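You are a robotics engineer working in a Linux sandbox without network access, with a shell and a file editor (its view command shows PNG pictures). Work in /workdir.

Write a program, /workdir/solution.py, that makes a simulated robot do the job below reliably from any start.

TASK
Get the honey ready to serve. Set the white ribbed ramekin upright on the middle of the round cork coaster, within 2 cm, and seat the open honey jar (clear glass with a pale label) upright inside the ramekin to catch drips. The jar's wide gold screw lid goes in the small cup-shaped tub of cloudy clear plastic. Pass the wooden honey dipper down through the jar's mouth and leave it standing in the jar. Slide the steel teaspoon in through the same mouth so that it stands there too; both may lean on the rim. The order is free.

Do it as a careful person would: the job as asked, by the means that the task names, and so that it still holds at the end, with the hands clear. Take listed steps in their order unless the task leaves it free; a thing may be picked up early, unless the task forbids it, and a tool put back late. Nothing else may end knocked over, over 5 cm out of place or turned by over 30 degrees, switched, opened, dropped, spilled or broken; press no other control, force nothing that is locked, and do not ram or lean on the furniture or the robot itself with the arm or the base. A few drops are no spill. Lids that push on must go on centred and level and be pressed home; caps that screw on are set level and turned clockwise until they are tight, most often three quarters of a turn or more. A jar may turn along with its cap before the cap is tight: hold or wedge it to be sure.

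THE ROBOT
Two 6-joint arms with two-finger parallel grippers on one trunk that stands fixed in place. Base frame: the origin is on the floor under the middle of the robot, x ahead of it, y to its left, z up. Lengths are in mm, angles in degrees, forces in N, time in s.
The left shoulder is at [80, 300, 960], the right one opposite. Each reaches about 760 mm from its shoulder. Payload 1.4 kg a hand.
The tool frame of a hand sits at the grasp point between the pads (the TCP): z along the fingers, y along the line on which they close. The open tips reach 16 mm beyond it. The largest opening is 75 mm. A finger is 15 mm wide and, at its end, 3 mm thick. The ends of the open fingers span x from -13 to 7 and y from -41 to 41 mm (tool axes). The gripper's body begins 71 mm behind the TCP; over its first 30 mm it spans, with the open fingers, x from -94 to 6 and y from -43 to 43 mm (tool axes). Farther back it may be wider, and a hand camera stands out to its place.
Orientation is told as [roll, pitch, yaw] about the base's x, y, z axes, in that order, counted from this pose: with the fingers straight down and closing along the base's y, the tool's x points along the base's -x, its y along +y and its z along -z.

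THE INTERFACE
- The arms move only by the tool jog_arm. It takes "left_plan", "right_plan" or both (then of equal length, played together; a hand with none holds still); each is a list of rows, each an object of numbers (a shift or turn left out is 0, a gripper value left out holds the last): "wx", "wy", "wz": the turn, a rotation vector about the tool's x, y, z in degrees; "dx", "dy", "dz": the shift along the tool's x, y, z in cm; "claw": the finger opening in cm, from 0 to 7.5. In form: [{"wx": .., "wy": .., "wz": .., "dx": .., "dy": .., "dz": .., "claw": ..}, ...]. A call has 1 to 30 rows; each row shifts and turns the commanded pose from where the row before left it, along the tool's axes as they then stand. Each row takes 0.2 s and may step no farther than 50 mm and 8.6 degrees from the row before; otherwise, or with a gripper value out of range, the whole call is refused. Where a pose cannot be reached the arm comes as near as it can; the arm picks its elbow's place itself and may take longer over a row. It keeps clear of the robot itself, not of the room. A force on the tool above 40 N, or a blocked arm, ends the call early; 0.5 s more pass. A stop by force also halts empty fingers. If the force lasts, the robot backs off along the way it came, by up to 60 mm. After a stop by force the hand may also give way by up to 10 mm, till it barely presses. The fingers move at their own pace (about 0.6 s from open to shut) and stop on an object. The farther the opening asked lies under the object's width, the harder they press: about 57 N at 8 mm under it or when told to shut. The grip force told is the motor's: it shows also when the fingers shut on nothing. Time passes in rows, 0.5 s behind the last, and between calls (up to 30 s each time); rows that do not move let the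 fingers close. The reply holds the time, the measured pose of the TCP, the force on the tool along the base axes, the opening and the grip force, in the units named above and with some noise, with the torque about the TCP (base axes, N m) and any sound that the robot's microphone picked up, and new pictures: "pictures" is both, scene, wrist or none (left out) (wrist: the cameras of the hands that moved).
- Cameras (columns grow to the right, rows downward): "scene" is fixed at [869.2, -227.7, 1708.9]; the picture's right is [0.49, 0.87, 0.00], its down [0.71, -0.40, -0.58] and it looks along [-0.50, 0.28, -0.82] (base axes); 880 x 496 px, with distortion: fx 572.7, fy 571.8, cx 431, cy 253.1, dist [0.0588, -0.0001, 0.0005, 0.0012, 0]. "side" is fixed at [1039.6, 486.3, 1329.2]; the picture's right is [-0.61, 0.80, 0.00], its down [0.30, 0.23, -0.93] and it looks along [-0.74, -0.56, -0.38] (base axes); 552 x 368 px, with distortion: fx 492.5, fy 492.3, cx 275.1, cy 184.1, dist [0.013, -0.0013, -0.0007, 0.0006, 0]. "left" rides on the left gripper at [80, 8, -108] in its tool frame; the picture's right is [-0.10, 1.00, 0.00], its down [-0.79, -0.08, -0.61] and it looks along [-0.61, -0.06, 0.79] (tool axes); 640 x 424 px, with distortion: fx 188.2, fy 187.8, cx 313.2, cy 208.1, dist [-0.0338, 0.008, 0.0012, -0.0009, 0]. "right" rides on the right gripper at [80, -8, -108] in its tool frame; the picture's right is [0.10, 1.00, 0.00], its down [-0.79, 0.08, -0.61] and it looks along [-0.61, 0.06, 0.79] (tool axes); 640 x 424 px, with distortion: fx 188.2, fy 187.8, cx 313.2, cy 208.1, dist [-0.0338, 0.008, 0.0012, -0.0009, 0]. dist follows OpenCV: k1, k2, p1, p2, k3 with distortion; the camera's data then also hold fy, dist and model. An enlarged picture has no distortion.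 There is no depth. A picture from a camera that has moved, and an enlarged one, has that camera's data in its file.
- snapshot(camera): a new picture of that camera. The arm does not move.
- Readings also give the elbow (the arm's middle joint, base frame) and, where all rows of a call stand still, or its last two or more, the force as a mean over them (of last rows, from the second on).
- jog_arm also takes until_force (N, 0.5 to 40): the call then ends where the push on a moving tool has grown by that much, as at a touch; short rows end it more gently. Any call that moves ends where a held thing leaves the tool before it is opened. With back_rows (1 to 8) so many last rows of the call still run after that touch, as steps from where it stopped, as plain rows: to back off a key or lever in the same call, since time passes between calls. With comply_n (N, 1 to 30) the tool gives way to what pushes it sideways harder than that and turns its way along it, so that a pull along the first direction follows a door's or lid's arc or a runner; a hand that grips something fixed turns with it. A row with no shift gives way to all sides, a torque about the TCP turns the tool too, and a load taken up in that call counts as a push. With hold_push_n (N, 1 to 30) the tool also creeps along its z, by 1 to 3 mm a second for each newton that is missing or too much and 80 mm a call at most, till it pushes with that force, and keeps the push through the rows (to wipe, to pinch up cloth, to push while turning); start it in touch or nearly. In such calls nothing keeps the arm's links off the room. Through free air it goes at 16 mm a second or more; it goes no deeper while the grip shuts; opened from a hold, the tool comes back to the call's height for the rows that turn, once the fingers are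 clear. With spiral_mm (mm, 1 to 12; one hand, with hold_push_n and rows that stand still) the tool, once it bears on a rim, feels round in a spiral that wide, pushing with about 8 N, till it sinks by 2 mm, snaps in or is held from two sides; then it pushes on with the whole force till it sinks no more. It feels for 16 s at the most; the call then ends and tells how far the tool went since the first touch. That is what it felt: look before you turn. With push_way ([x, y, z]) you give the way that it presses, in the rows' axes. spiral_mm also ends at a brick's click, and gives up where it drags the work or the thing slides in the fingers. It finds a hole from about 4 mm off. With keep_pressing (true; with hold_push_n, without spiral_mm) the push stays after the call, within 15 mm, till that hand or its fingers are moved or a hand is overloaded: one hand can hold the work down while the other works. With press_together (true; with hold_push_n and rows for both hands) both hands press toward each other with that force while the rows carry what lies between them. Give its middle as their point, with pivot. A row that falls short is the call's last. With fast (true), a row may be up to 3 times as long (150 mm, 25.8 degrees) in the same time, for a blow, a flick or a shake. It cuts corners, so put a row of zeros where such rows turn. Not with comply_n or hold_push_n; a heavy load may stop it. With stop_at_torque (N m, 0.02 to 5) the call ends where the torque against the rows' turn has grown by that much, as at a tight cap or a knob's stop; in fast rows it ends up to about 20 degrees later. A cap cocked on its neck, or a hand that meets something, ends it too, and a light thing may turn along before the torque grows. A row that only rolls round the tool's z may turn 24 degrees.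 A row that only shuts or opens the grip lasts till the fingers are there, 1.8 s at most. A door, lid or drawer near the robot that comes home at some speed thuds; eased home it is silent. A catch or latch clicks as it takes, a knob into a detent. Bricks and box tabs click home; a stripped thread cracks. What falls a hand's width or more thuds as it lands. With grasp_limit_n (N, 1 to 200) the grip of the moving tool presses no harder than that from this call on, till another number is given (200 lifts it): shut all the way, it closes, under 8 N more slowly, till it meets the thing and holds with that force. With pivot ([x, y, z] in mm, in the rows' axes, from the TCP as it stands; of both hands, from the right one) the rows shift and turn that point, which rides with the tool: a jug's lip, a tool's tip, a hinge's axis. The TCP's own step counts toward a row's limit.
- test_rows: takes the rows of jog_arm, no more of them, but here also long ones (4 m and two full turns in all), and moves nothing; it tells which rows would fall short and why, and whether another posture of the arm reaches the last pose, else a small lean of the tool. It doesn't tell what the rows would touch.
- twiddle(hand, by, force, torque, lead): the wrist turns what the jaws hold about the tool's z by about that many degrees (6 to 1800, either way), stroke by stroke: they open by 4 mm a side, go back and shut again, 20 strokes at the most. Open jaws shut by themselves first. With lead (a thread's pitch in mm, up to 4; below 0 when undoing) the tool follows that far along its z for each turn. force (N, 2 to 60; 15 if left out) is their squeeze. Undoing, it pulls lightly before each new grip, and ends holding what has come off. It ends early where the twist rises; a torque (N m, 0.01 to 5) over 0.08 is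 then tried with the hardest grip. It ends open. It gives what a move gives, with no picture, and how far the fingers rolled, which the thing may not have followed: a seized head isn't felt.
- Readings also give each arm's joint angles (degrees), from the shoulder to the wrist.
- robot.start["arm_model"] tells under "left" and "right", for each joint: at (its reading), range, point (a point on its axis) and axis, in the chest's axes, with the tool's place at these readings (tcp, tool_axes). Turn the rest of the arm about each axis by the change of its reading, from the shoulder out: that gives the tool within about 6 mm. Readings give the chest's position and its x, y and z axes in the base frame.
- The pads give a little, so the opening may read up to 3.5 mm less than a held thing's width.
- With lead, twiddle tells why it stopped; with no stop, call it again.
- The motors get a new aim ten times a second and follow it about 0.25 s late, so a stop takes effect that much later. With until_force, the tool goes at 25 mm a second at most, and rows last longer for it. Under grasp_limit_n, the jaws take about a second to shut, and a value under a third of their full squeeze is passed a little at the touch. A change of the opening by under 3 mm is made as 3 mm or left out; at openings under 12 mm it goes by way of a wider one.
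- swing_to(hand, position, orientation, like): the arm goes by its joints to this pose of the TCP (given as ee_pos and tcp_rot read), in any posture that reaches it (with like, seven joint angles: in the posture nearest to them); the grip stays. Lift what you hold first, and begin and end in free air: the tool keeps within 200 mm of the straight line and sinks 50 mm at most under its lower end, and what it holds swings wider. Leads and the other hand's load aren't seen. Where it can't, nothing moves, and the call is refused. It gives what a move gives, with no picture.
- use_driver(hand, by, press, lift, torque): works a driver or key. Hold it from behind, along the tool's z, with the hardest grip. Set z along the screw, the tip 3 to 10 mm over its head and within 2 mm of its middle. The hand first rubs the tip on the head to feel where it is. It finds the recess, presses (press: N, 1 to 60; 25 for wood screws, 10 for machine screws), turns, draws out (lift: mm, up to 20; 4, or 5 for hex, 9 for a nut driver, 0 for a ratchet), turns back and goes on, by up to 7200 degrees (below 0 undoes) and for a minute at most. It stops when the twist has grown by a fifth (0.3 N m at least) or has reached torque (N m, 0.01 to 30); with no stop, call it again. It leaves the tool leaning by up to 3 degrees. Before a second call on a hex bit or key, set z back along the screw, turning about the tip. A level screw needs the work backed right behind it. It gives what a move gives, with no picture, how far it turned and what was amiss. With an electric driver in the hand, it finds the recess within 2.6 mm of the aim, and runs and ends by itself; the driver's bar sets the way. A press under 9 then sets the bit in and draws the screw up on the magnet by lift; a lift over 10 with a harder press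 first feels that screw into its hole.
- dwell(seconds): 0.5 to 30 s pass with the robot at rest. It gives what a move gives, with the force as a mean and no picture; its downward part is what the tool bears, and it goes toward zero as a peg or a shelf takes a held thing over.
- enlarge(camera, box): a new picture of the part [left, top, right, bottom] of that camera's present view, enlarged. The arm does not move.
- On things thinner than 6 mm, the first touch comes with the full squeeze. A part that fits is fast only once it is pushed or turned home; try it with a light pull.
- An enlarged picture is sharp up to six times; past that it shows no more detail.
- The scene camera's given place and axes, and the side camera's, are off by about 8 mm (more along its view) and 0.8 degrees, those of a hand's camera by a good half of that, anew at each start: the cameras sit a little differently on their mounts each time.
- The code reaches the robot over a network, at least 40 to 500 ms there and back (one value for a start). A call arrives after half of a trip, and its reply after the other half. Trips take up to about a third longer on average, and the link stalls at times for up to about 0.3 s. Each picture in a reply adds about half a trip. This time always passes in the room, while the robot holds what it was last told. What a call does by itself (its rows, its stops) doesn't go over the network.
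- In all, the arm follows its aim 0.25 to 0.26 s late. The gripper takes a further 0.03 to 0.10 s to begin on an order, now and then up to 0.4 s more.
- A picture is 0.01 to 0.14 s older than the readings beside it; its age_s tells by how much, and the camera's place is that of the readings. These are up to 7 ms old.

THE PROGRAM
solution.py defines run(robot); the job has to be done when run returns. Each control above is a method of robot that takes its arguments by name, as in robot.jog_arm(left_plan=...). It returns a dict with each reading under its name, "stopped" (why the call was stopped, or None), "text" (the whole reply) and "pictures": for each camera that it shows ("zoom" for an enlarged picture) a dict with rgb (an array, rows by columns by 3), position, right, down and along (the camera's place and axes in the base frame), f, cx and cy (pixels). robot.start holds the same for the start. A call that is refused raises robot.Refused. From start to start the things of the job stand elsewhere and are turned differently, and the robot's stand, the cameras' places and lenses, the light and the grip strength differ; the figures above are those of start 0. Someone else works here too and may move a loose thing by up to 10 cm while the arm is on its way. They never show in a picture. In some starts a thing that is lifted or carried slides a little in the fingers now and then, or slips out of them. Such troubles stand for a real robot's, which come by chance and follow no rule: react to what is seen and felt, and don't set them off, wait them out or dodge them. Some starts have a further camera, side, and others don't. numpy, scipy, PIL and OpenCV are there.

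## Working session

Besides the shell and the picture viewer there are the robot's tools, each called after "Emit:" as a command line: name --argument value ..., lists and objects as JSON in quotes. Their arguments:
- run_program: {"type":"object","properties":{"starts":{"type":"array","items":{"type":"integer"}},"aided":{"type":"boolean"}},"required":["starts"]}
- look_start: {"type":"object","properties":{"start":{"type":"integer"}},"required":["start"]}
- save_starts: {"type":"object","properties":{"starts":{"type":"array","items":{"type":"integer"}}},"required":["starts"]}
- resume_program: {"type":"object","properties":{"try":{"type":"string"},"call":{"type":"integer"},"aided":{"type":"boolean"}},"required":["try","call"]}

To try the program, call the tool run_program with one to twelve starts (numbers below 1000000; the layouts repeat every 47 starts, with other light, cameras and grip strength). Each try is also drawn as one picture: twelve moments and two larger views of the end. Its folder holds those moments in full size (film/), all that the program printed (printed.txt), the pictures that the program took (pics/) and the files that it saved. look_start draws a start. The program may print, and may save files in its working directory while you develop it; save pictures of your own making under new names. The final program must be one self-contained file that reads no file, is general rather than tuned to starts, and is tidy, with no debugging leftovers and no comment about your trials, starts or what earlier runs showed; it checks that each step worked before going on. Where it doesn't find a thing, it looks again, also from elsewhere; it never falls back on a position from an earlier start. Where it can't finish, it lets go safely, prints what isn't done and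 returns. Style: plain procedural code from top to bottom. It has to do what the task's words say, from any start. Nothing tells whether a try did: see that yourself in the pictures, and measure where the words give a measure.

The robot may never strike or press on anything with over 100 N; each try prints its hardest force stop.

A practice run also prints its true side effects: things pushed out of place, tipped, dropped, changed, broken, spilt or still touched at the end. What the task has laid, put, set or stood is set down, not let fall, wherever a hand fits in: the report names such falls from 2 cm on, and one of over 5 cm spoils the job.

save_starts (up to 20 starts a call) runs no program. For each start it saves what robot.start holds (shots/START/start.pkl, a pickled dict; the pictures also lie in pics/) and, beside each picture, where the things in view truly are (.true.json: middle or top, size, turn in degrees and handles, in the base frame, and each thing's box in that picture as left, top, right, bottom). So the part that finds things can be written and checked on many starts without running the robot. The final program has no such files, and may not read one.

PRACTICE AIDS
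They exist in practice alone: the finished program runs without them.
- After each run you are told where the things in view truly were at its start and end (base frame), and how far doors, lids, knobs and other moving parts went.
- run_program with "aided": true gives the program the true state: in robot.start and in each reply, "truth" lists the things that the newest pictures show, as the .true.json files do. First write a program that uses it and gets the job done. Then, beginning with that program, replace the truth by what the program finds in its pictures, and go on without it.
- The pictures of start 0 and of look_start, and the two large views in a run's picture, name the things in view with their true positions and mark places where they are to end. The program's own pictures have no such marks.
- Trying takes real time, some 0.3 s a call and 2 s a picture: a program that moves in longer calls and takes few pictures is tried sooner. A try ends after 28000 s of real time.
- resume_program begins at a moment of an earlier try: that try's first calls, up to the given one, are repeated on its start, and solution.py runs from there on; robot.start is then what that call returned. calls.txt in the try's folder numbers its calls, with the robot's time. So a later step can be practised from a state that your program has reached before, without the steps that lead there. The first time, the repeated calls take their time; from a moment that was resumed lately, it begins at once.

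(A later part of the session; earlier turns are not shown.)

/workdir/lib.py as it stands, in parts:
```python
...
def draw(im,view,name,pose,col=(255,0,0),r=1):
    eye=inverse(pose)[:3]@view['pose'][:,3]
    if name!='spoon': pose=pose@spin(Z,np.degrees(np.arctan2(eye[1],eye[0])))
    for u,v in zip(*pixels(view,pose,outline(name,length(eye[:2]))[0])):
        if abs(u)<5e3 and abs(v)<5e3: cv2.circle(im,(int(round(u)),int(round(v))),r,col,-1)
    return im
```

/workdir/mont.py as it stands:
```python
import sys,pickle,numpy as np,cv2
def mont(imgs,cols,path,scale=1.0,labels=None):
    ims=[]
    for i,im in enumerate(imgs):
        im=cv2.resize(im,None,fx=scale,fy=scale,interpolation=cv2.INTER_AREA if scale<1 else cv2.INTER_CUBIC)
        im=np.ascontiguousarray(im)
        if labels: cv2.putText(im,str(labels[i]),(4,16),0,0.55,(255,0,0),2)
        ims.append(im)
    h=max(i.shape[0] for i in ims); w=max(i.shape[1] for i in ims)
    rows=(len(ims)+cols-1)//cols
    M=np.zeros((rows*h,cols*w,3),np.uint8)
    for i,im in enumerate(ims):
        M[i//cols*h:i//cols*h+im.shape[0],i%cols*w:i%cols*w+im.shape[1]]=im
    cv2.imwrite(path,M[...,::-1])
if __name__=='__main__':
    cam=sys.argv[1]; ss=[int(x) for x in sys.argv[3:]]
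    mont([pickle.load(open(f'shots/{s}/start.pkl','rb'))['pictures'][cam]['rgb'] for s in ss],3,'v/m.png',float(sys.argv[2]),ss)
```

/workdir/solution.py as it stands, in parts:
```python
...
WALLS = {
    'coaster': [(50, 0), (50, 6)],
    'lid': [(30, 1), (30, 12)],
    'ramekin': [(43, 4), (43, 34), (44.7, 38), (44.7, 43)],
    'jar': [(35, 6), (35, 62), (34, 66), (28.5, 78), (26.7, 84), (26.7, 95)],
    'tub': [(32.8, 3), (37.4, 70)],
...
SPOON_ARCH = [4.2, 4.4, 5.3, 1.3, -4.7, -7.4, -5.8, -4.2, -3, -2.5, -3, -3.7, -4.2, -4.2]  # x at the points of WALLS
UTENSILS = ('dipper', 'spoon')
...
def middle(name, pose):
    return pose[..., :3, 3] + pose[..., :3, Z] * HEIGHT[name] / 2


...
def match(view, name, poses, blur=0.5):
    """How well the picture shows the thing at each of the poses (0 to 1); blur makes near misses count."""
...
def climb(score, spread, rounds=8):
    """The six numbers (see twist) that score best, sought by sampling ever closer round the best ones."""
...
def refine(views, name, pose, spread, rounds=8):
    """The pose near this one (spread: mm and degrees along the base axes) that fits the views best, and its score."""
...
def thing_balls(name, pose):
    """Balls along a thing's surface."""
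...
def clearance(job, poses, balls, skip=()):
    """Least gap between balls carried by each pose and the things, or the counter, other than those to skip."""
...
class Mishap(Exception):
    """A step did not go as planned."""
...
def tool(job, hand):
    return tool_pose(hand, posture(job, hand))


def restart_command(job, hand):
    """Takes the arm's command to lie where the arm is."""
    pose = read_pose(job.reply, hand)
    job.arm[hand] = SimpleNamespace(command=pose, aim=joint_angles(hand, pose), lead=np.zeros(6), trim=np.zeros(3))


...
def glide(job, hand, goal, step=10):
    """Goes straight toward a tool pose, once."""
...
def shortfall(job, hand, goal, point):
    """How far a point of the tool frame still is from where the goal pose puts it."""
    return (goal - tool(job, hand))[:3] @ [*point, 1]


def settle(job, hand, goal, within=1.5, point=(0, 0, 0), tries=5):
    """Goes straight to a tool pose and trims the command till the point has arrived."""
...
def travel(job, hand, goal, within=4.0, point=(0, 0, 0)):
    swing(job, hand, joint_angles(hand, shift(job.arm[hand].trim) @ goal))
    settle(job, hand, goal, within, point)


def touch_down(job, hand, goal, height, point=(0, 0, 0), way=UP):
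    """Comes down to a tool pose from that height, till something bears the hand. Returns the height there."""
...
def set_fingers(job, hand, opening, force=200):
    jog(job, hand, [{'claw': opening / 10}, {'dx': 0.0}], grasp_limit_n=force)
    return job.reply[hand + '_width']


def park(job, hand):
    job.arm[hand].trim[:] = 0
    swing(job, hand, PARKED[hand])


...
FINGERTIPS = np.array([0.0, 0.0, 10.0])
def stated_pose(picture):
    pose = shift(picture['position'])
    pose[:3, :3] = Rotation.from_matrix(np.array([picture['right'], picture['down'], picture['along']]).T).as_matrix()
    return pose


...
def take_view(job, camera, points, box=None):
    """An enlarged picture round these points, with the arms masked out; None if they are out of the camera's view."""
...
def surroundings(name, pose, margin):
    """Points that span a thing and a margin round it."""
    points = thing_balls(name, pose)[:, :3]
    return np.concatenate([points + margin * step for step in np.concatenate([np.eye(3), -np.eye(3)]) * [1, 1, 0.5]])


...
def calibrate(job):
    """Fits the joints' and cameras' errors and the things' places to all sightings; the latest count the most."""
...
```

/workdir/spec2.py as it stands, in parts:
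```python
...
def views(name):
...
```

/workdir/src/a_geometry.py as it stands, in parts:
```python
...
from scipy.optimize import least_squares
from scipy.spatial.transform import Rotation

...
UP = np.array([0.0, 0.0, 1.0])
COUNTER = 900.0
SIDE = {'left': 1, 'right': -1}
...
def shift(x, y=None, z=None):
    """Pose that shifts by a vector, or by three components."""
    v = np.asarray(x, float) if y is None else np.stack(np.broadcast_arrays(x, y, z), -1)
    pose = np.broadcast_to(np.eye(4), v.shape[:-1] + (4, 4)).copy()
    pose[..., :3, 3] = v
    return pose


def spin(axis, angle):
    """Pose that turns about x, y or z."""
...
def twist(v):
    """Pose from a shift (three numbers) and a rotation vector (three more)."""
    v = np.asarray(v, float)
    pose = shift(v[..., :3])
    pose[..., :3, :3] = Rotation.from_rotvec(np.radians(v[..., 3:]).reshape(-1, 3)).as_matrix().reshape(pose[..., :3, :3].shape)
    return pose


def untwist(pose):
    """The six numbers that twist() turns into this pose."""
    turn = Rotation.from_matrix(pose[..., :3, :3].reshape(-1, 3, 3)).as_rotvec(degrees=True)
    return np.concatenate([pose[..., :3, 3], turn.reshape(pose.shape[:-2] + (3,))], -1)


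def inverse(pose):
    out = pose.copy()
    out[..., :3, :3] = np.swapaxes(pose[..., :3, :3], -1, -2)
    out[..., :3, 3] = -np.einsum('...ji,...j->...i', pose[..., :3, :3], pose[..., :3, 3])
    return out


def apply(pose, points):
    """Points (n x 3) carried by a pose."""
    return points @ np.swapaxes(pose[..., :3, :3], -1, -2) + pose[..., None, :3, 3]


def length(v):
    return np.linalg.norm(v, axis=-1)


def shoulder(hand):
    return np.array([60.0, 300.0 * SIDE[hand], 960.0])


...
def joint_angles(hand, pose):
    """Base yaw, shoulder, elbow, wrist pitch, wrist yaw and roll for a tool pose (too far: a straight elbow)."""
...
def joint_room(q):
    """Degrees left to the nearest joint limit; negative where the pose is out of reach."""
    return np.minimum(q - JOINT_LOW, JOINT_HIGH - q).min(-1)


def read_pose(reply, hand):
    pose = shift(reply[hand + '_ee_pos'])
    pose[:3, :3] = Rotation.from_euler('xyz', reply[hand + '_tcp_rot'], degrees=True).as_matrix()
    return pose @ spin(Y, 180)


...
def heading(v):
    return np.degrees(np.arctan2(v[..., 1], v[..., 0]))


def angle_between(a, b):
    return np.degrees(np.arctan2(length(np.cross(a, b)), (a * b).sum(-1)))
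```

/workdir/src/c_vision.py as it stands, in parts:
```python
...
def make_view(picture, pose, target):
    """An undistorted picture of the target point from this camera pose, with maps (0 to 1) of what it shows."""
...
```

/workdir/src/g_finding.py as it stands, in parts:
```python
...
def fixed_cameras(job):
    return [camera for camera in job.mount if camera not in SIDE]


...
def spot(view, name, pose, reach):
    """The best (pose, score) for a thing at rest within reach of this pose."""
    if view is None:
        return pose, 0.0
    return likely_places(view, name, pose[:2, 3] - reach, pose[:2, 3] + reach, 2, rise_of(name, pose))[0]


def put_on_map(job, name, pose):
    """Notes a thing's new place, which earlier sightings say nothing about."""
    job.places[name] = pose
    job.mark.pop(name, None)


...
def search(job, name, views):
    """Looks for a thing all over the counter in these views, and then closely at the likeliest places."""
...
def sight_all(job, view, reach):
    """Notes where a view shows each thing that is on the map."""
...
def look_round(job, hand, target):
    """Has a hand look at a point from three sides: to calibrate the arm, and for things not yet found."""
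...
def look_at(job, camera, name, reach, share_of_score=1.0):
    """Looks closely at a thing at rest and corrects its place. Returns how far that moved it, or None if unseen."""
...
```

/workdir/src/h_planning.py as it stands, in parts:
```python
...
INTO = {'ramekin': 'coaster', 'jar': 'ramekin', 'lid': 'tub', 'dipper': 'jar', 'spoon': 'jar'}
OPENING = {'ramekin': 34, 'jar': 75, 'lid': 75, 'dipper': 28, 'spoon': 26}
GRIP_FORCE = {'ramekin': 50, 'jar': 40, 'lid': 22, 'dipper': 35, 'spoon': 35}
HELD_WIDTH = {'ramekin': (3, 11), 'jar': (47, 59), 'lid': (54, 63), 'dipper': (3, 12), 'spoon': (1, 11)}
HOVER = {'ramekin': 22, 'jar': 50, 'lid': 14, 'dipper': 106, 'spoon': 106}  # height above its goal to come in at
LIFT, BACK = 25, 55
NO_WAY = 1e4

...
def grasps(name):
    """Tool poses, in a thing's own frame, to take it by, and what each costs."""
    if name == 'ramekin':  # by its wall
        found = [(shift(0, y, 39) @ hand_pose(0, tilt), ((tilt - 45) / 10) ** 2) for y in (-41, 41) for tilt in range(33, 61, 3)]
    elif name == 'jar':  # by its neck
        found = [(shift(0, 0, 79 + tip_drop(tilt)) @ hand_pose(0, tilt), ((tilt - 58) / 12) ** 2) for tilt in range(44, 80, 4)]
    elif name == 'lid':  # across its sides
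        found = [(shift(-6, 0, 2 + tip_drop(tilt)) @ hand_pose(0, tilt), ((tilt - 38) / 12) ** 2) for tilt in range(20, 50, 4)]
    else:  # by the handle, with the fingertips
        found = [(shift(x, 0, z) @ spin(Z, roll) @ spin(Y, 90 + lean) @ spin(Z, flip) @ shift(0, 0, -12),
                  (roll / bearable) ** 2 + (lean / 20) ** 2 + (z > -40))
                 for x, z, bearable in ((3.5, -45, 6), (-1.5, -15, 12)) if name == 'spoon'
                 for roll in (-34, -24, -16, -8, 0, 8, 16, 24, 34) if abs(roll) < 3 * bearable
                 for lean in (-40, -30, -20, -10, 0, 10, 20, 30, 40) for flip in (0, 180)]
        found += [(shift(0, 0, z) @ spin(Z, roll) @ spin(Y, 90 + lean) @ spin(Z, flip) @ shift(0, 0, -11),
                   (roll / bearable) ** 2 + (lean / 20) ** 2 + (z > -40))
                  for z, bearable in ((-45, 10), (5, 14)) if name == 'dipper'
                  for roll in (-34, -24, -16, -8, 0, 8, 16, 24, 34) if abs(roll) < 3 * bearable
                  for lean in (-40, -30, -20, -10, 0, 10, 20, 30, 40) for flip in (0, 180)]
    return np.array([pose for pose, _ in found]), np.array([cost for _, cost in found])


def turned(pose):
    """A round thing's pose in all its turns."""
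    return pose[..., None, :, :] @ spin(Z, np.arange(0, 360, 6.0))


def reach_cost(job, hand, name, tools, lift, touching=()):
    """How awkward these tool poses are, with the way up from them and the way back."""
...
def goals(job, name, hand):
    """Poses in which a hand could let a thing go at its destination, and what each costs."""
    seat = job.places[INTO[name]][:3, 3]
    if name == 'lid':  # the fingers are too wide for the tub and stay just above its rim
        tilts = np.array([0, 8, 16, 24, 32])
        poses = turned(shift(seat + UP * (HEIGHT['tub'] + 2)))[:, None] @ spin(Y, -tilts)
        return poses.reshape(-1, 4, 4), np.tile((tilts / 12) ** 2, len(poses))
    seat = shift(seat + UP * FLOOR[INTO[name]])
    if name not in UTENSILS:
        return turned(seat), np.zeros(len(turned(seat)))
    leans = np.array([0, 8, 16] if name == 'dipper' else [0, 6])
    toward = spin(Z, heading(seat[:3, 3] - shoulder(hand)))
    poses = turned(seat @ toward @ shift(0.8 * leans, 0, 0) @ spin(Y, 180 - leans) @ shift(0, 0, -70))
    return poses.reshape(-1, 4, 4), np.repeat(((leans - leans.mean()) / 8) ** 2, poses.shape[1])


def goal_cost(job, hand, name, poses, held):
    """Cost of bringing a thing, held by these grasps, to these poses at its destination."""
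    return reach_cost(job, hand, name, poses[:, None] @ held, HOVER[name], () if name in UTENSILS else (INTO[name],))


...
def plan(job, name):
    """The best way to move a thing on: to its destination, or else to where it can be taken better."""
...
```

```bash
cd /workdir; python - <<'EOF'
import re
s=open('src/h_planning.py').read()
a=s.index("    else:  # by the handle, with the fingertips"); b=s.index("    return np.array([pose for pose, _ in found])")
s=s[:a]+'''    else:  # by the handle, with the fingertips
        found = [(shift(x, 0, z) @ spin(Z, roll) @ spin(Y, 90 + lean) @ spin(Z, flip) @ shift(0, 0, -deep),
                  (roll / bearable) ** 2 + (lean / 20) ** 2 + (z > -40))
                 for x, z, deep, bearable in HANDLE[name]
                 for roll in (-34, -24, -16, -8, 0, 8, 16, 24, 34) if abs(roll) < 3 * bearable
                 for lean in range(-40, 41, 10) for flip in (0, 180)]
'''+s[b:]
s=s.replace("LIFT, BACK = 25, 55\n","""# Places on a handle: x, z, how far beyond the grasp point it then lies, and the sideways lean that the grip bears.
HANDLE = {'dipper': [(0, -45, 11, 10), (0, 5, 8, 14)], 'spoon': [(3.5, -45, 12, 6), (-1.5, -15, 8, 12), (-6, 12, 4, 9)]}
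LIFT, BACK = 25, 55
""")
a=s.index("    leans = np.array([0, 8, 16] if"); b=s.index("def goal_cost")
s=s[:a]+'''    toward = heading(seat[:3, 3] - shoulder(hand))
    if name == 'dipper':  # head to one side and handle to the other, as the spoon's hand will come at it
        other = 'left' if job.places.get('spoon', seat)[1, 3] > 0 else 'right'
        toward = heading(seat[:3, 3] - shoulder(other)) + 90 * SIDE[other]
    leans = np.array([8, 14, 20] if name == 'dipper' else [0, 6])
    poses = turned(seat @ spin(Z, toward) @ shift(leans, 0, 0) @ spin(Y, 180 - leans) @ shift(0, 0, -70))
    return poses.reshape(-1, 4, 4), np.repeat(((leans - leans.mean()) / 6) ** 2, poses.shape[1])


'''+s[b:]
open('src/h_planning.py','w').write(s)
EOF
cat > src/i_handling.py <<'EOF'


# ---------------------------------------------------------------- picking up and putting down

NOSE = {name: np.array([0.0, 0.0, 60.0 * (name in UTENSILS)]) for name in INTO}  # the part that goes in first
JAR_INSIDE = np.array([(4, 32), (62, 32), (78, 25.5), (84, 24), (96, 24), (99, 60)]).T  # height and radius
SPOON_BALLS = np.array([(x, side * r, z, 1) for x, (r, z) in zip(SPOON_ARCH, WALLS['spoon']) for side in (-1, 1)]
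                       + [(2, 0, 38, 4), (3, 0, 48, 4), (1, 0, 58, 4)])


def holds(job, hand):
    low, high = HELD_WIDTH[job.held]
    return low < job.reply[hand + '_width'] < high


def tip_height(pose, opening):
    """Height of the lowest fingertip corner above the counter."""
    return apply(pose, np.array([(x, y * opening / 2, 16) for x in (-8, 6) for y in (-1, 1)]))[:, 2].min() - COUNTER


def see_in_hand(job, hand):
    """Corrects how the held thing sits in the fingers from the hand's own picture."""
    name, grip = job.held, tool(job, hand) @ shift(FINGERTIPS)
    view = take_view(job, hand, surroundings(name, tool(job, hand) @ job.in_hand, 25))
    spread = np.array([4, 1.5, 4, 3, 8, 3])

    def score(v, blur):
        return match(view, name, grip @ twist(v) @ shift(-FINGERTIPS) @ job.in_hand, blur) - 0.006 * length(v / spread) ** 2

    best = max((climb(score, spread, 12) for _ in range(3)), key=lambda v: score(v, 0.5))
    if score(best, 0.5) > 0.3:
        job.in_hand = shift(FINGERTIPS) @ twist(best) @ shift(-FINGERTIPS) @ job.in_hand
    return score(best, 0.5)


def pick_up(job, step):
    name, hand = step.name, step.hand
    set_fingers(job, hand, OPENING[name])
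    for _ in range(3):
        travel(job, hand, job.places[name] @ step.grasp @ shift(0, 0, -BACK))
        moved = look_at(job, hand, name, 20, 0.8)
        if moved is None:
            raise Mishap(f'the {name} is no longer where it was')
        if moved < 6:
            break
    goal = job.places[name] @ step.grasp
    if name in ('ramekin', 'jar'):
        settle(job, hand, goal @ shift(0, 0, -35), 2.5)
        settle(job, hand, goal, 2.0)
    else:  # flat things are taken with the fingertips on the counter
        goal = shift(-UP * tip_height(goal, OPENING[name])) @ goal
        settle(job, hand, shift(UP * 22) @ goal, 1.5, FINGERTIPS)
        if touch_down(job, hand, goal, 22, FINGERTIPS) > 8:
            raise Mishap(f'the fingers met something above the {name}')
    set_fingers(job, hand, 0, GRIP_FORCE[name])
    job.held, job.in_hand = name, inverse(tool(job, hand)) @ job.places[name]
    if not holds(job, hand):
        job.held = None
        raise Mishap(f'the fingers missed the {name}')
    settle(job, hand, shift(UP * LIFT) @ tool(job, hand), 6)
    see_in_hand(job, hand)


def line_up(job, hand):
    """Corrects where the held thing hangs from how the fixed cameras see it beside its destination."""
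    name, seat = job.held, INTO[job.held]
    pose = tool(job, hand) @ job.in_hand
    rows, misses = [np.diag([1 / 3, 1 / 3, 1 / 2])], [np.zeros(3)]
    for camera in fixed_cameras(job):
        view = take_view(job, camera, np.concatenate([surroundings(name, pose, 20), surroundings(seat, job.places[seat], 20)]))
        if view is None:
            continue
        seen, score = refine([view], name, pose, [4, 4, 4, 2, 2, 2], 12, 0.004)
        there, sure = spot(view, seat, job.places[seat], 10)
        if score > 0.4 and sure > 0.3:
            ray = (pose - view['pose'])[:3, 3] / length((pose - view['pose'])[:3, 3])
            rows.append(np.eye(3) - np.outer(ray, ray))
            misses.append(rows[-1] @ ((seen - pose)[:3] @ [*NOSE[name], 1] - (there - job.places[seat])[:3, 3]))
    miss = np.linalg.lstsq(np.concatenate(rows), np.concatenate(misses), rcond=None)[0]
    job.in_hand = inverse(tool(job, hand)) @ shift(miss) @ pose
    return miss


def way_in(job, hand):
    """The pose in which to let the held thing go at its destination, and the way out from there."""
    name, held = job.held, inverse(job.in_hand)
    poses, extra = goals(job, name, hand)
    cost = goal_cost(job, hand, name, poses, held[None])[:, 0] + extra
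    if cost.min() >= NO_WAY:
        raise Mishap(f'the {name} cannot be brought to its place as it is held')
    pose = poses[cost.argmin()]
    if name == 'dipper':
        return pose, pose[:3, Z] / pose[2, Z]
    if name != 'spoon':
        return pose, UP
    jar, tip = job.places['jar'], pose[:3] @ [0, 0, 70, 1]

    def path(v):
        end = shift(tip + v[..., :3] * [1, 1, 0]) @ twist(v[..., :6] * [0, 0, 0, 1, 1, 1]) @ shift(-tip) @ pose
        return end, UP + (v[..., [6, 7, 7]] - v[..., :3]) * [1, 1, 0] / 70

    def score(v, blur):
        end, way = path(v)
        poses = shift(np.linspace(0, 100, 11)[:, None, None] * way) @ end
        p = apply(inverse(jar) @ poses, SPOON_BALLS[:, :3])
        wall = (np.interp(p[..., 2], *JAR_INSIDE) - length(p[..., :2]) - SPOON_BALLS[:, 3]).min((0, 2))
        dipper = clearance(job, poses, SPOON_BALLS, ('counter', *(other for other in job.places if other != 'dipper'))).min(0)
        return -8 * np.exp(-wall / 3) - 5 * np.exp(-dipper / 3) - reach_cost(job, hand, name, end @ held, HOVER[name]) / 5

    return path(max((climb(score, np.array([10, 10, 0, 4, 4, 15, 6, 6]), 12) for _ in range(4)), key=lambda v: score(v[None], 0)))


def let_go(job, hand):
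    name = job.held
    job.places[name] = tool(job, hand) @ job.in_hand
    set_fingers(job, hand, OPENING[name])
    job.held = None
    settle(job, hand, tool(job, hand) @ shift(0, 0, -BACK), 10)


def put_down(job, step):
    name, hand = step.name, step.hand
    end, way = way_in(job, hand) if step.stop is None else (step.stop, UP)
    height = HOVER[name] if step.stop is None else LIFT
    nose = job.in_hand[:3] @ [*NOSE[name], 1]
    travel(job, hand, shift(way * (height + 8)) @ end @ inverse(job.in_hand), 4, nose)
    see_in_hand(job, hand)
    if step.stop is None:
        settle(job, hand, shift(way * height) @ end @ inverse(job.in_hand), 2, nose)
        line_up(job, hand)
    goal, nose = end @ inverse(job.in_hand), job.in_hand[:3] @ [*NOSE[name], 1]
    settle(job, hand, shift(way * height) @ goal, 1.2, nose)
    if name == 'lid' and step.stop is None:
        settle(job, hand, goal, 1.5, nose)
    elif touch_down(job, hand, goal, height, nose, way) > 10:
        raise Mishap(f'the {name} did not go all the way down')
    let_go(job, hand)
    put_on_map(job, name, end)
EOF
cat > src/j_job.py <<'EOF'


# ---------------------------------------------------------------- the job

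ORDER = ('lid', 'ramekin', 'jar', 'dipper', 'spoon')


def begin(robot):
    """What is known at the start; the arms draw back out of the cameras' way."""
    job = SimpleNamespace(robot=robot, reply=robot.start, arm={}, places={}, done=set(), held=None, in_hand=None,
                          mark={}, marks=[], sightings=[], overviews=[], known_counter=None,
                          joint_error={hand: np.zeros(6) for hand in SIDE}, finger_shift={hand: np.zeros(3) for hand in SIDE})
    job.mount = {camera: (inverse(read_pose(robot.start, camera)) if camera in SIDE else np.eye(4)) @ stated_pose(picture)
                 for camera, picture in robot.start['pictures'].items()}
    job.camera_error = {camera: np.zeros(6) for camera in job.mount}
    for hand in SIDE:
        restart_command(job, hand)
        pose = tool(job, hand)
        glide(job, hand, shift(-35, 0, max(COUNTER + 100 - pose[2, 3], 0)) @ pose, 25)
        park(job, hand)
    return job


def find_things(job):
    job.overviews = [take_view(job, camera, WORK_AREA) for camera in fixed_cameras(job)]
    for name in SHOWS:
        search(job, name, job.overviews[:1])
    for view in job.overviews[1:]:
        sight_all(job, view, 30)
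    centre = np.mean([pose[:3, 3] for pose in job.places.values()], axis=0)
    for hand in SIDE:
        look_round(job, hand, centre + [0, 30 * SIDE[hand], 0])
    calibrate(job)
    job.known_counter = ConvexHull(np.concatenate([thing_balls(*item)[:, :2] for item in job.places.items()])).equations


def run(robot):
    job = begin(robot)
    find_things(job)
    for name in ORDER:
        for _ in range(3):
            step = plan(job, name)
            pick_up(job, step)
            put_down(job, step)
            park(job, step.hand)
            if step.stop is None:
                job.done.add(name)
                break
EOF
sed -i 's/^from scipy.spatial.transform import Rotation/from scipy.spatial import ConvexHull\nfrom scipy.spatial.transform import Rotation/' src/a_geometry.py
cat > dev.py <<'EOF'


# ======== dev wrapper (never part of the final program)
import pickle, time, traceback
np.set_printoptions(precision=1, suppress=True, linewidth=200)
TN={'ramekin':'ramekin','coaster':'coaster','jar':'honey jar','lid':'lid','tub':'clear plastic tub','dipper':'honey dipper','spoon':'teaspoon'}
DEV=SimpleNamespace(f=None,truth={},job=None,n=0,calls=0,views=[],t0=time.time(),depth=0)
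def LOG(*a):
    if DEV.f is None: DEV.f=open('log.txt','w')
    t=DEV.job.reply.get('time_s',0) if DEV.job else 0
    print(f'[{DEV.calls:3d} {t:4.0f}]',*[round(float(x),2) if isinstance(x,(float,np.floating)) else x for x in a],file=DEV.f,flush=True)
def _truth(r):
    for o in r.get('truth') or []:
        for n in TN:
            if o['name']==TN[n] and 'centre' in o and 'size' in o: DEV.truth[n]=o
def TRUE(n): return np.array(DEV.truth[n]['centre']) if n in DEV.truth else np.full(3,np.nan)
def ERR(n,pose): return middle(n,pose)-TRUE(n)
class _Robot:
    def __init__(s,robot): s.r=robot; s.start=robot.start; s.Refused=robot.Refused; _truth(robot.start)
    def __getattr__(s,k):
        def call(**a):
            r=getattr(s.r,k)(**a); DEV.calls+=1; _truth(r)
            if k=='enlarge': DEV.pic=r['pictures']['zoom']
            if r.get('stopped'): LOG('STOPPED',r['stopped'])
            if 'ound' in r.get('text','') or 'thud' in r.get('text',''): LOG('SOUND',[l for l in r['text'].split('\n') if 'ound' in l or 'thud' in l][:2])
            return r
        return call
def wrap(name,after=None,before=None):
    f=globals()[name]
    def g(*a,**k):
        if a and isinstance(a[0],SimpleNamespace): DEV.job=a[0]
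        b=before(*a,**k) if before else None
        r=f(*a,**k)
        if after:
            try: after(r,b,*a,**k)
            except Exception as e: LOG('logfail',name,repr(e))
        return r
    globals()[name]=g
def _view(r,b,job,camera,points,box=None):
    if r is None: return
    import inspect
    who=[f.function for f in inspect.stack()[2:6] if f.function!='g'][0]
    DEV.views.append(dict(call=DEV.calls,who=who,camera=camera,pose=r['pose'].copy(),q=r['q'],target=np.mean(points,axis=0),
        jpg=cv2.imencode('.png',DEV.pic['rgb'])[1],f=DEV.pic['f'],cx=DEV.pic['cx'],cy=DEV.pic['cy'],clear=np.packbits(r['clear']>0.5),
        places={n:p.copy() for n,p in job.places.items()},held=job.held,in_hand=job.in_hand,tools={h:tool(job,h) for h in SIDE},
        width={h:job.reply[h+'_width'] for h in SIDE},truth=dict(DEV.truth),done=set(job.done)))
wrap('take_view',_view)
def _map(job): return ' '.join(f"{n[:3]}{ERR(n,p)[:2]}" for n,p in job.places.items())
wrap('search',lambda r,b,job,name,views:LOG('search',name,views[0]['camera'],r,ERR(name,job.places[name]) if r else ''))
wrap('look_round',lambda r,b,job,hand,t:LOG('look_round',hand,'je',job.joint_error[hand],'fs',job.finger_shift[hand],'n',sum(s[0]==hand for s in job.sightings),_map(job)))
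wrap('look_at',lambda r,b,job,camera,name,*a:LOG('look_at',camera,name,'moved',r,'err',ERR(name,job.places[name])))
wrap('plan',lambda r,b,job,name:LOG('PLAN',name,r.hand,'cost',r.cost,'tilt',angle_between((job.places[name]@r.grasp)[:3,Z],-UP),'held',r.held[:3,3],'stop',None if r.stop is None else r.stop[:2,3]))
wrap('settle',lambda r,b,job,hand,goal,within=1.5,point=(0,0,0),tries=5:LOG(' settle',DEV.calls-b,'miss',shortfall(job,hand,goal,point),'trim',job.arm[hand].trim),lambda *a,**k:DEV.calls)
wrap('touch_down',lambda r,b,job,hand,goal,height,point=(0,0,0),way=UP:LOG(' touch',DEV.calls-b,'at',r,'miss',shortfall(job,hand,goal,point),'F',np.array(job.reply[hand+'_contact_force'])),lambda *a,**k:DEV.calls)
wrap('set_fingers',lambda r,b,job,hand,o,force=200:LOG(' fingers',o,'->',r,job.reply[hand+'_grip_force']))
def _held(job,hand):
    P=tool(job,hand)@job.in_hand; n=job.held
    return 'err',ERR(n,P),'tilt',angle_between(P[:3,Z],UP),DEV.truth.get(n,{}).get('tilt'),'w',job.reply[hand+'_width']
wrap('see_in_hand',lambda r,b,job,hand:LOG(' in_hand',r,'change',untwist(job.in_hand@inverse(b)),*_held(job,hand)),lambda job,hand:job.in_hand.copy())
wrap('line_up',lambda r,b,job,hand:LOG(' line_up',r,*_held(job,hand),'seat err',ERR(INTO[job.held],job.places[INTO[job.held]])))
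wrap('way_in',lambda r,b,job,hand:LOG(' way_in tip',r[0][:3]@[0,0,70*(job.held in UTENSILS),1]-job.places[INTO[job.held]][:3,3],'axis',r[0][:3,Z]*100,'way',r[1]*100))
_run=run
def run(robot):
    try: _run(_Robot(robot))
    except Exception: LOG(traceback.format_exc()); print('EXC',traceback.format_exc()[-300:])
    finally:
        LOG('END real',time.time()-DEV.t0,'pics',len(DEV.views)); pickle.dump(DEV.views,open('views.pkl','wb'))
EOF
cat > mk.sh <<'EOF'
#!/bin/bash
cd /workdir; if [ "$1" = final ]; then cat src/*.py > solution.py; else cat src/*.py dev.py > solution.py; fi; python -c "import solution"
EOF
chmod +x mk.sh; ./mk.sh; python t6.py 0 4
```

```text
 0 lid l 0 t44|ram r 0 t45|jar r 0 t56|dip r 6 t18 a110 b8>dip l 2 t9 a90 b8|spo l 7 t21 a110 b8>spo r 3 t20 a70 b0| 2s
 1 lid l 9 t40|ram r 9 t57|jar r 2 t68|dip r 4 t21 a80 b16|spo l 14 t40 a50 b0>spo r 7 t21 a70 b8| 1s
 2 lid l 2 t44|ram r 7 t54|jar r 0 t64|dip r 3 t23 a70 b0|spo l 10006 t41 a130 b8>spo r 3 t20 a70 b0| 1s
 3 lid l 4 t40|ram r 2 t54|jar r 0 t64|dip r 9 t31 a120 b16>dip l 2 t16 a80 b8|spo l 6 t13 a80 b8>spo l 3 t20 a70 b0| 2s
```

Emit:
run_program --starts '[0,7]' --aided true

```text
start 0: the program ran to its end; ended at 161 s after 112 calls; force stops 0; side effects: tub was pushed out of place; honey jar is still touched; tub was dropped, not set down; picture: runs/016_start0/film.png
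truly, at the start (base frame, mm): ramekin middle [545.0, -221.0, 923.0], turned -89.0 degrees; coaster middle [589.0, -43.0, 903.0], turned 84.0 degrees; honey jar middle [467.0, 15.0, 948.0], turned 106.0 degrees; lid middle [460.0, 110.0, 907.0], turned -90.0 degrees; clear plastic tub middle [621.0, 129.0, 936.0], turned 76.0 degrees; honey dipper middle [451.0, -108.0, 912.0], turned 179.0 degrees; honey jar top [467.0, 15.0, 904.0], turned 106.0 degrees; teaspoon middle [547.0, 266.0, 907.0], turned 125.0 degrees; parsley sprig middle [662.0, -378.0, 909.0], turned 94.0 degrees; parsley sprig middle [712.0, -335.0, 909.0], turned 86.0 degrees
truly, at the end (base frame, mm): ramekin middle [590.0, -43.0, 929.0], turned -79.0 degrees; coaster middle [589.0, -43.0, 903.0], turned 84.0 degrees; honey jar middle [585.0, -42.0, 1000.0], turned 112.0 degrees; lid middle [466.0, 295.0, 19.0], turned -99.0 degrees; clear plastic tub middle [466.0, 295.0, 36.0], turned 39.0 degrees; honey dipper middle [451.0, -108.0, 912.0], turned 179.0 degrees; honey jar top [581.0, -40.0, 956.0], turned 112.0 degrees; teaspoon middle [547.0, 266.0, 907.0], turned 125.0 degrees; piece of bread middle [749.0, 26.0, 961.0]; piece of bread middle [749.0, 45.0, 980.0]; piece of bread middle [764.0, 8.0, 971.0]; piece of bread middle [773.0, 25.0, 968.0]; piece of bread middle [784.0, -4.0, 956.0]; piece of bread middle [764.0, 76.0, 974.0]; piece of bread middle [782.0, 10.0, 939.0]; piece of bread middle [787.0, 51.0, 981.0]
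EXC ^^
  File "solution.py", line 1113, in g
    r=f(*a,**k)
  File "solution.py", line 503, in settle
    glide(job, hand, goal)
    ~~~~~^^^^^^^^^^^^^^^^^
  File "solution.py", line 492, in glide
    raise Mishap(f'the {hand} arm cannot reach there')
<run_path>.Mishap: the left arm cannot reach there

start 7: the program ran to its end; ended at 137 s after 98 calls; force stops 0; side effects: honey jar is still touched; picture: runs/016_start7/film.png
truly, at the start (base frame, mm): ramekin middle [554.0, -200.0, 923.0], turned 69.0 degrees; coaster middle [602.0, -13.0, 903.0], turned -94.0 degrees; honey jar middle [419.0, 12.0, 948.0], turned 27.0 degrees; lid middle [460.0, 110.0, 907.0], turned -90.0 degrees; clear plastic tub middle [553.0, 124.0, 936.0], turned -22.0 degrees; honey dipper middle [457.0, -79.0, 912.0], turned 11.0 degrees; honey jar top [419.0, 12.0, 904.0], turned 27.0 degrees; teaspoon middle [455.0, 341.0, 907.0], turned 179.0 degrees; parsley sprig middle [662.0, -378.0, 909.0], turned 94.0 degrees; parsley sprig middle [712.0, -335.0, 909.0], turned 86.0 degrees
truly, at the end (base frame, mm): ramekin middle [604.0, -12.0, 929.0], turned 87.0 degrees; coaster middle [602.0, -13.0, 903.0], turned -94.0 degrees; honey jar middle [599.0, -14.0, 1013.0], turned 14.0 degrees; lid middle [557.0, 120.0, 920.0], turned -76.0 degrees; clear plastic tub middle [557.0, 120.0, 936.0], turned -34.0 degrees; honey dipper middle [457.0, -79.0, 912.0], turned 11.0 degrees; honey jar top [597.0, -16.0, 969.0], turned 14.0 degrees; teaspoon middle [455.0, 341.0, 907.0], turned 179.0 degrees; piece of bread middle [749.0, 45.0, 980.0]; piece of bread middle [749.0, 26.0, 961.0]; piece of bread middle [764.0, 8.0, 971.0]; piece of bread middle [755.0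, 47.0, 961.0]; piece of bread middle [773.0, 25.0, 968.0]; piece of bread middle [764.0, 76.0, 974.0]; piece of bread middle [784.0, -4.0, 956.0]; piece of bread middle [787.0, 51.0, 981.0]
EXC ^
  File "solution.py", line 1113, in g
    r=f(*a,**k)
  File "solution.py", line 509, in settle
    glide(job, hand, goal)
    ~~~~~^^^^^^^^^^^^^^^^^
  File "solution.py", line 492, in glide
    raise Mishap(f'the {hand} arm cannot reach there')
<run_path>.Mishap: the right arm cannot reach there
```

```bash
cd /workdir; grep -v '^ *File\|^    ' runs/016_start0/log.txt | cut -c1-220; echo; grep -v '^ *File\|^    ' runs/016_start7/log.txt | cut -c1-220 | tail -42
```

```text
[  7   10] search coaster scene True [-8.6 -8.7 -0. ]
[  8   10] search dipper scene True [-7.3 -7.5 -3.7]
[  9   10] search lid scene True [-5.6 -9.8  0. ]
[ 10   10] search ramekin scene True [-7.3 -7.3 -0. ]
[ 11   10] search jar scene True [-8.6 -8.   0. ]
[ 12   10] search spoon scene True [ -6.1 -12.6  -0. ]
[ 13   10] search tub scene True [-8.6 -9.6  0. ]
[ 20   31] look_round left je [ 0.9 -0.2  0.7  0.4 -3.5  3. ] fs [-1.4 -5.5  3.8] n 7 coa[-7.3 -1. ] dip[-5.9 -0.9] lid[-7.1  0.5] ram[-6.5 -1.5] jar[-7.8 -0.3] spo[-6.  -0.6] tub[-6.9 -0.5]
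[ 27   47] look_round right je [-0.8  0.7  0.2  0.9  0.8 -2.1] fs [-3.9  1.2  5.4] n 6 coa[-6.3 -4.2] dip[-5.2 -4.6] lid[-6.6 -2.8] ram[-5.9 -5.4] jar[-6.8 -4. ] spo[-5.2 -3.9] tub[-6.  -3.9]
[ 27   47] PLAN lid left cost 0.39 tilt 44.0 held [-6.   0.  17.7] stop None
[ 28   48]  fingers 75 -> 75.0 0.1
[ 31   53]  settle 2 miss [ 0.7 -1.1  2.2] trim [ 2.4 -1.7  1.2]
[ 32   53] look_at left lid moved 2.27 err [-4.6 -3.4  0. ]
[ 38   60]  settle 6 miss [ 0.3  0.7 -1.1] trim [-0.9 -0.5 -0.1]
[ 44   66]  touch 6 at 1.35 miss [-0.2  1.1 -1.4] F [-0.1  0.9  7.1]
[ 45   68]  fingers 0 -> 58.5 19.3
[ 46   69]  settle 1 miss [ 2.9 -1.5  1.5] trim [-0.7  0.2 -0.1]
[ 47   69]  in_hand 0.46 change [-2.8 -0.7  2.9  0.6 -0.9 -0.4] err [-2.1 -3.4  1.4] tilt 0.83 0 w 58.5
[ 47   69]  way_in tip [ 0.  0. 74.] axis [  0.   0. 100.] way [  0.   0. 100.]
[ 49   75]  settle 1 miss [ 2.1 -0.7  3.4] trim [-0.7  0.2 -0.1]
[ 50   75]  in_hand 0.65 change [-0.4 -0.9  0.5 -0.2  0.1  0.1] err [-0.5 -4.3  1.5] tilt 0.54 2 w 58.5
[ 51   77]  settle 1 miss [ 0.8  0.1 -0. ] trim [-0.7  0.2 -0.1]
[ 53   77]  line_up [-4.2 -1.9  0.2] err [-4.7 -5.   3.3] tilt 0.24 1 w 58.5 seat err [-4.7 -3.   0. ]
[ 55   79]  settle 2 miss [0.  0.9 1. ] trim [ 0.9  0.9 -0.1]
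[ 61   85]  settle 6 miss [ 0.5 -0.6  2.1] trim [0.4 0.2 1.5]
[ 62   91]  fingers 75 -> 61.2 0.0
[ 63   93]  settle 1 miss [-1.9 -0.7  0.6] trim [0.4 0.2 1.5]
[ 64   97] PLAN ramekin right cost 0.01 tilt 45.0 held [  0. -41.  39.] stop None
[ 65   99]  fingers 34 -> 33.8 0.0
[ 66   99] SOUND ['heard: thud']
[ 67  103]  settle 1 miss [-0.2  0.5 -0.1] trim [0. 0. 0.]
[ 68  103] look_at right ramekin moved 4.29 err [-6.2 -3.2  0. ]
[ 69  105]  settle 1 miss [ 1.1  0.7 -1.4] trim [0. 0. 0.]
[ 71  107]  settle 2 miss [-0.9  0.1 -0.7] trim [2.9 0.2 2.3]
[ 72  109]  fingers 0 -> 6.5 52.1
[ 74  111]  settle 2 miss [-0.4 -0.2  1.6] trim [8.  0.5 8.3]
[ 75  111]  in_hand 0.49 change [-0.7  1.5  6.5  2.2  3.1  1.1] err [-4.1 -2.1 -1.3] tilt 5.47 2 w 6.5
[ 75  111]  way_in tip [0. 0. 6.] axis [  0.   0. 100.] way [  0.   0. 100.]
[ 78  117]  settle 2 miss [-1.7 -0.   2.7] trim [10.4  2.9 14.3]
[ 79  117]  in_hand 0.5 change [-1.5  0.8 -1.9 -0.3 -1.3  0.5] err [-3.1 -1.3  0.1] tilt 1.51 1 w 6.5
[ 80  119]  settle 1 miss [-1.7  0.1  1.5] trim [10.4  2.9 14.3]
[ 82  119]  line_up [-1.2 -0.8  0.4] err [-5.3 -2.2  0.8] tilt 2.73 1 w 6.5 seat err [-5.8 -2.9 -0. ]
[ 88  125]  settle 6 miss [-1.  -0.  -4.1] trim [ 9.1  4.7 21. ]
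[ 95  132]  touch 7 at 1.56 miss [-1.  -0.7 -1.6] F [ 3.1  1.4 -0.3]
[ 96  133]  fingers 34 -> 34.5 0.1
[ 98  136]  settle 2 miss [  0.6  -0.8 -11.4] trim [ 0.7  1.9 15. ]
[ 99  141] PLAN jar left cost 0.04 tilt 60.0 held [ 0.   0.  92.2] stop None
[100  142]  fingers 75 -> 74.5 0.0
[102  147]  settle 1 miss [1.  0.1 3.7] trim [0. 0. 0.]
[103  147] look_at left jar moved 5.04 err [-4.  -3.7 -0. ]
[105  150]  settle 2 miss [0.2 0.1 0.8] trim [ 1.1 -1.   3.1]
[107  152]  settle 2 miss [-0.   0.4  2. ] trim [ 1.5 -0.3  5. ]
[108  155]  fingers 0 -> 52.5 33.7
[110  157]  settle 2 miss [0.8 0.  4.7] trim [ 5.2 -3.1 11. ]
[111  157]  in_hand 0.31 change [ 0.3 -0.6 -3.2 -0.5 -1.7  0.4] err [-5.9 -2.8  2.8] tilt 1.04 3 w 52.5
[111  157]  way_in tip [0. 0. 8.] axis [  0.   0. 100.] way [  0.   0. 100.]
[112  161] Traceback (most recent call last):
<run_path>.Mishap: the left arm cannot reach there

[112  161] END real 214.77 pics 27

[ 42   62]  in_hand 0.53 change [-1.8 -0.8  1.5  0.1 -0.9 -0.3] err [2.2 0.7 0.8] tilt 0.58 0 w 58.7
[ 42   62]  way_in tip [ 0.  0. 74.] axis [  0.   0. 100.] way [  0.   0. 100.]
[ 44   67]  settle 1 miss [ 2.5 -1.9  0.5] trim [-0.9  0.4  2.3]
[ 45   67]  in_hand 0.61 change [-0.4  0.2  1.6 -0.1 -0.  -0.1] err [ 4.7  3.2 -0.6] tilt 0.58 2 w 58.7
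[ 46   68]  settle 1 miss [ 0.6 -1.1 -0.6] trim [-0.9  0.4  2.3]
[ 48   68]  line_up [-4.3 -3.5  0.2] err [ 0.  -0.9  0.8] tilt 0.47 2 w 58.7 seat err [-1.1  1.5  0. ]
[ 50   70]  settle 2 miss [-0.3 -0.   0.1] trim [ 1.7 -0.6  2.3]
[ 52   72]  settle 2 miss [-0.1  0.3  1.5] trim [ 0.7 -0.1  0.4]
[ 53   74]  fingers 75 -> 74.5 0.0
[ 54   76]  settle 1 miss [-1.2  0.8  3.2] trim [ 0.7 -0.1  0.4]
[ 55   80] PLAN ramekin right cost 0.0 tilt 45.0 held [  0. -41.  39.] stop None
[ 56   82]  fingers 34 -> 33.8 0.0
[ 58   87]  settle 1 miss [ 1.2  0.9 -1.8] trim [0. 0. 0.]
[ 59   87] look_at right ramekin moved 2.31 err [ 0.1  0.1 -0. ]
[ 61   89]  settle 2 miss [-0.3 -0.4 -0.1] trim [2.9 0.7 2.5]
[ 62   91]  settle 1 miss [1.5 0.1 0.5] trim [2.9 0.7 2.5]
[ 63   92]  fingers 0 -> 6.7 51.8
[ 65   94]  settle 2 miss [1.1 0.5 2.3] trim [7.1 1.1 8.5]
[ 66   94]  in_hand 0.5 change [-1.7  0.8  3.5  1.8  2.9  0.3] err [ 1.9 -1.6 -2.5] tilt 5.37 2 w 6.7
[ 66   94]  way_in tip [0. 0. 6.] axis [  0.   0. 100.] way [  0.   0. 100.]
[ 69   99]  settle 2 miss [0.1 2.6 2.6] trim [ 7.8  3.9 12.9]
[ 70   99]  in_hand 0.58 change [-0.3  0.2  0.3  0.4 -1.4 -0.3] err [ 1.7  3.6 -0.8] tilt 1.75 0 w 6.7
[ 72  101]  settle 2 miss [0.9 0.5 2. ] trim [ 7.2  5.2 14.1]
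[ 74  101]  line_up [-0.4 -1.6  0.8] err [0.8 1.5 0.7] tilt 2.76 1 w 6.7 seat err [ 1.1  1.1 -0. ]
[ 76  104]  settle 2 miss [-0.9  0.4  0.3] trim [ 8.1  6.4 15.2]
[ 81  108]  touch 5 at 1.35 miss [-2.  -0.8 -1.3] F [8.2 3.8 2.2]
[ 82  110]  fingers 34 -> 33.6 0.1
[ 84  112]  settle 2 miss [-1.  -1.2 -6.3] trim [1.6 2.9 9.2]
[ 85  117] PLAN jar right cost 0.03 tilt 56.0 held [ 0.   0.  92.9] stop None
[ 86  119]  fingers 75 -> 75.0 0.0
[ 89  125]  settle 2 miss [-0.2 -0.2 -0.5] trim [2.6 0.7 2.9]
[ 90  125] look_at right jar moved 4.47 err [2.9 2.1 0. ]
[ 91  127]  settle 1 miss [1.  0.7 1.5] trim [2.6 0.7 2.9]
[ 92  128]  settle 1 miss [1.4 1.1 0.9] trim [2.6 0.7 2.9]
[ 93  130]  fingers 0 -> 51.3 36.4
[ 95  132]  settle 2 miss [0.6 1.5 5.5] trim [6.2 3.2 8.9]
[ 96  132]  in_hand 0.46 change [ 0.1 -1.   1.7 -1.2  0.7  0.3] err [ 4.2  2.5 -0.5] tilt 3.67 3 w 51.3
[ 96  132]  way_in tip [0. 0. 8.] axis [  0.   0. 100.] way [  0.   0. 100.]
[ 98  137] Traceback (most recent call last):
<run_path>.Mishap: the right arm cannot reach there

[ 98  137] END real 170.18 pics 27
```

View /workdir/runs/016_start0/film.png

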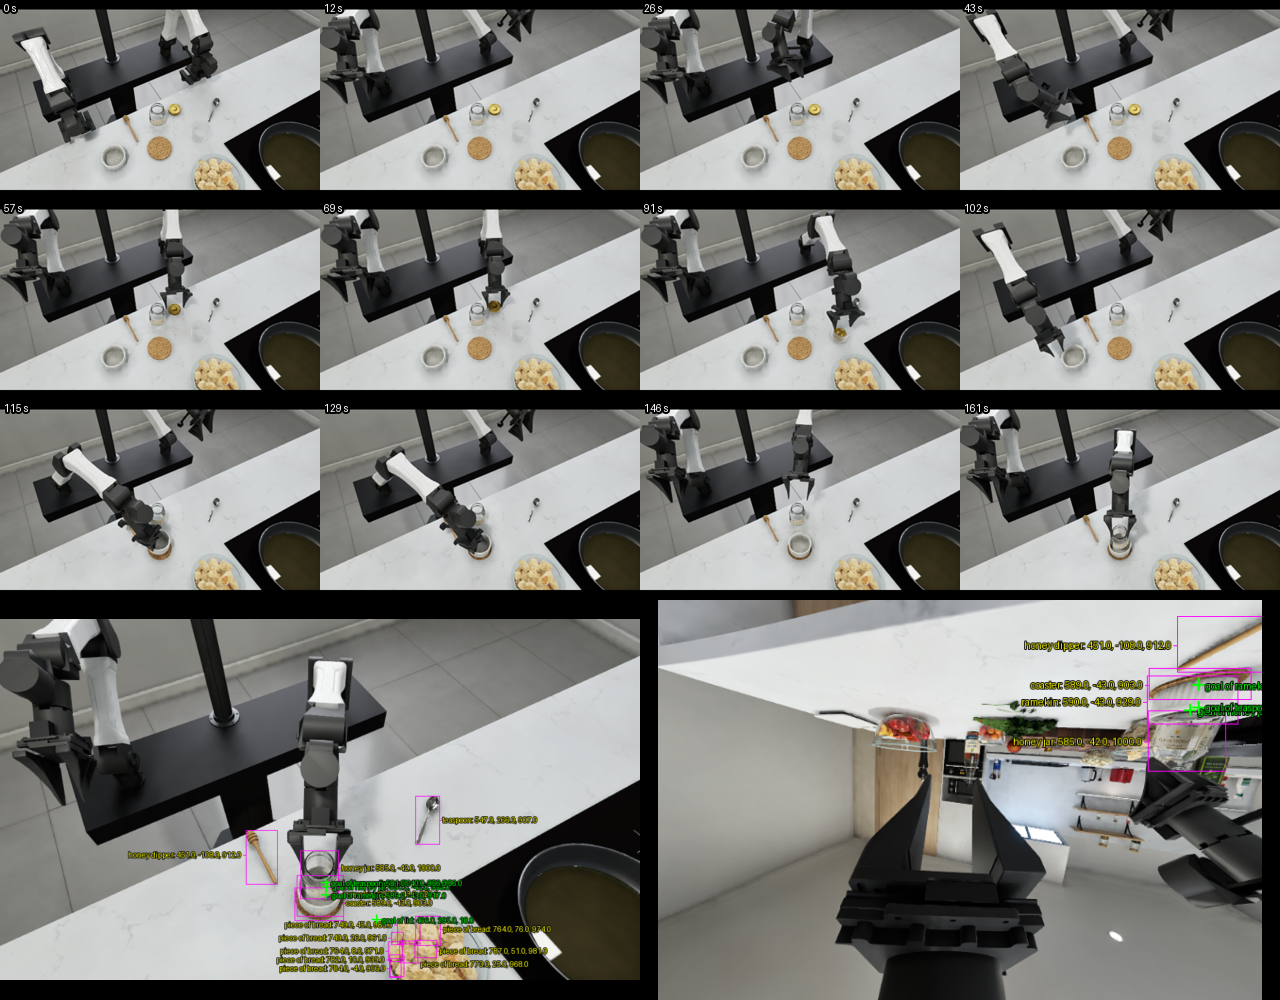

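```bash
cd /workdir; cat >> lib.py <<'EOF'
def load(run):
    V=pickle.load(open(glob.glob(f'runs/{run}*/views.pkl')[0],'rb'))
    return V
def mkview(d):
    rgb=cv2.imdecode(d['jpg'],1); v=make_view({'rgb':rgb,'f':d['f'],'cx':d['cx'],'cy':d['cy']},d['pose'],d['target'])
    v['clear']=np.unpackbits(d['clear'])[:rgb.shape[0]*rgb.shape[1]].reshape(rgb.shape[:2]).astype(np.float32); v.update(camera=d['camera'],q=d['q']); return v
def show(ds,cols=3,scale=0.6,marks=True,path='v/m.png'):
    ims=[];lab=[]
    for d in ds:
        v=mkview(d); im=v['rgb'].astype(np.uint8).copy()
        if marks:
            im[v['clear']<0.5]=im[v['clear']<0.5]*0.8+[0,0,50]
            for n,p in d['places'].items():
                if n!=d['held']: draw(im,v,n,p,(0,200,0))
            if d['held']:
                h=min(SIDE,key=lambda h:length((d['tools'][h]-shift(550,0,950))[:3,3])); draw(im,v,d['held'],d['tools'][h]@d['in_hand'])
        s=scale*640/max(im.shape[:2]); ims.append(cv2.resize(im,None,fx=s,fy=s,interpolation=cv2.INTER_AREA)); lab.append(f"{d['call']} {d['who']} {d['camera']}")
    mont(ims,cols,path,1.0,lab)
EOF
python - <<'EOF'
from lib import *
for r,hand in (('016_start0','left'),('016_start7','right')):
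    V=load(r); d=V[-1]
    job=SimpleNamespace(places=d['places'],held='jar',in_hand=d['in_hand'])
    end,way=way_in(job,hand)
    for h in (0,50,58,70,80):
        T=shift(UP*h)@end@inverse(job.in_hand); print(h,joint_angles(hand,T),joint_room(joint_angles(hand,T)))
    T=shift(6,3,67)@end@inverse(job.in_hand); print(joint_angles(hand,T))
V=load('016_start0'); show(V[15:],4,0.62)
EOF
```

```text
0 [-32.85  40.25  62.87  16.93  -3.03   1.45] 36.8655121389556
50 [-32.85  42.26  47.99  29.79  -3.03   1.45] 21.991924839164717
58 [-32.85  43.08  44.69  32.27  -3.03   1.45] 18.69142005946317
70 [-32.85  44.8   38.79  36.46  -3.03   1.45] 12.787417409317314
80 [-32.85  47.01  32.31  40.71  -3.03   1.45] 6.314675412315978
[-32.2   45.96  37.42  36.68  -3.59   1.78]
0 [27.49 40.02 59.71 24.6   2.19 -1.4 ] 33.713935525356554
50 [27.49 43.45 42.24 38.64  2.19 -1.4 ] 16.23951150488979
58 [27.49 44.76 38.   41.57  2.19 -1.4 ] 11.995471663397353
70 [27.49 47.84 29.4  47.1   2.19 -1.4 ] 3.3992207420597467
80 [27.49 54.57 13.75 56.01  2.19 -1.4 ] -12.25
[27.48 52.8  20.67 50.86  2.2  -1.41]
```

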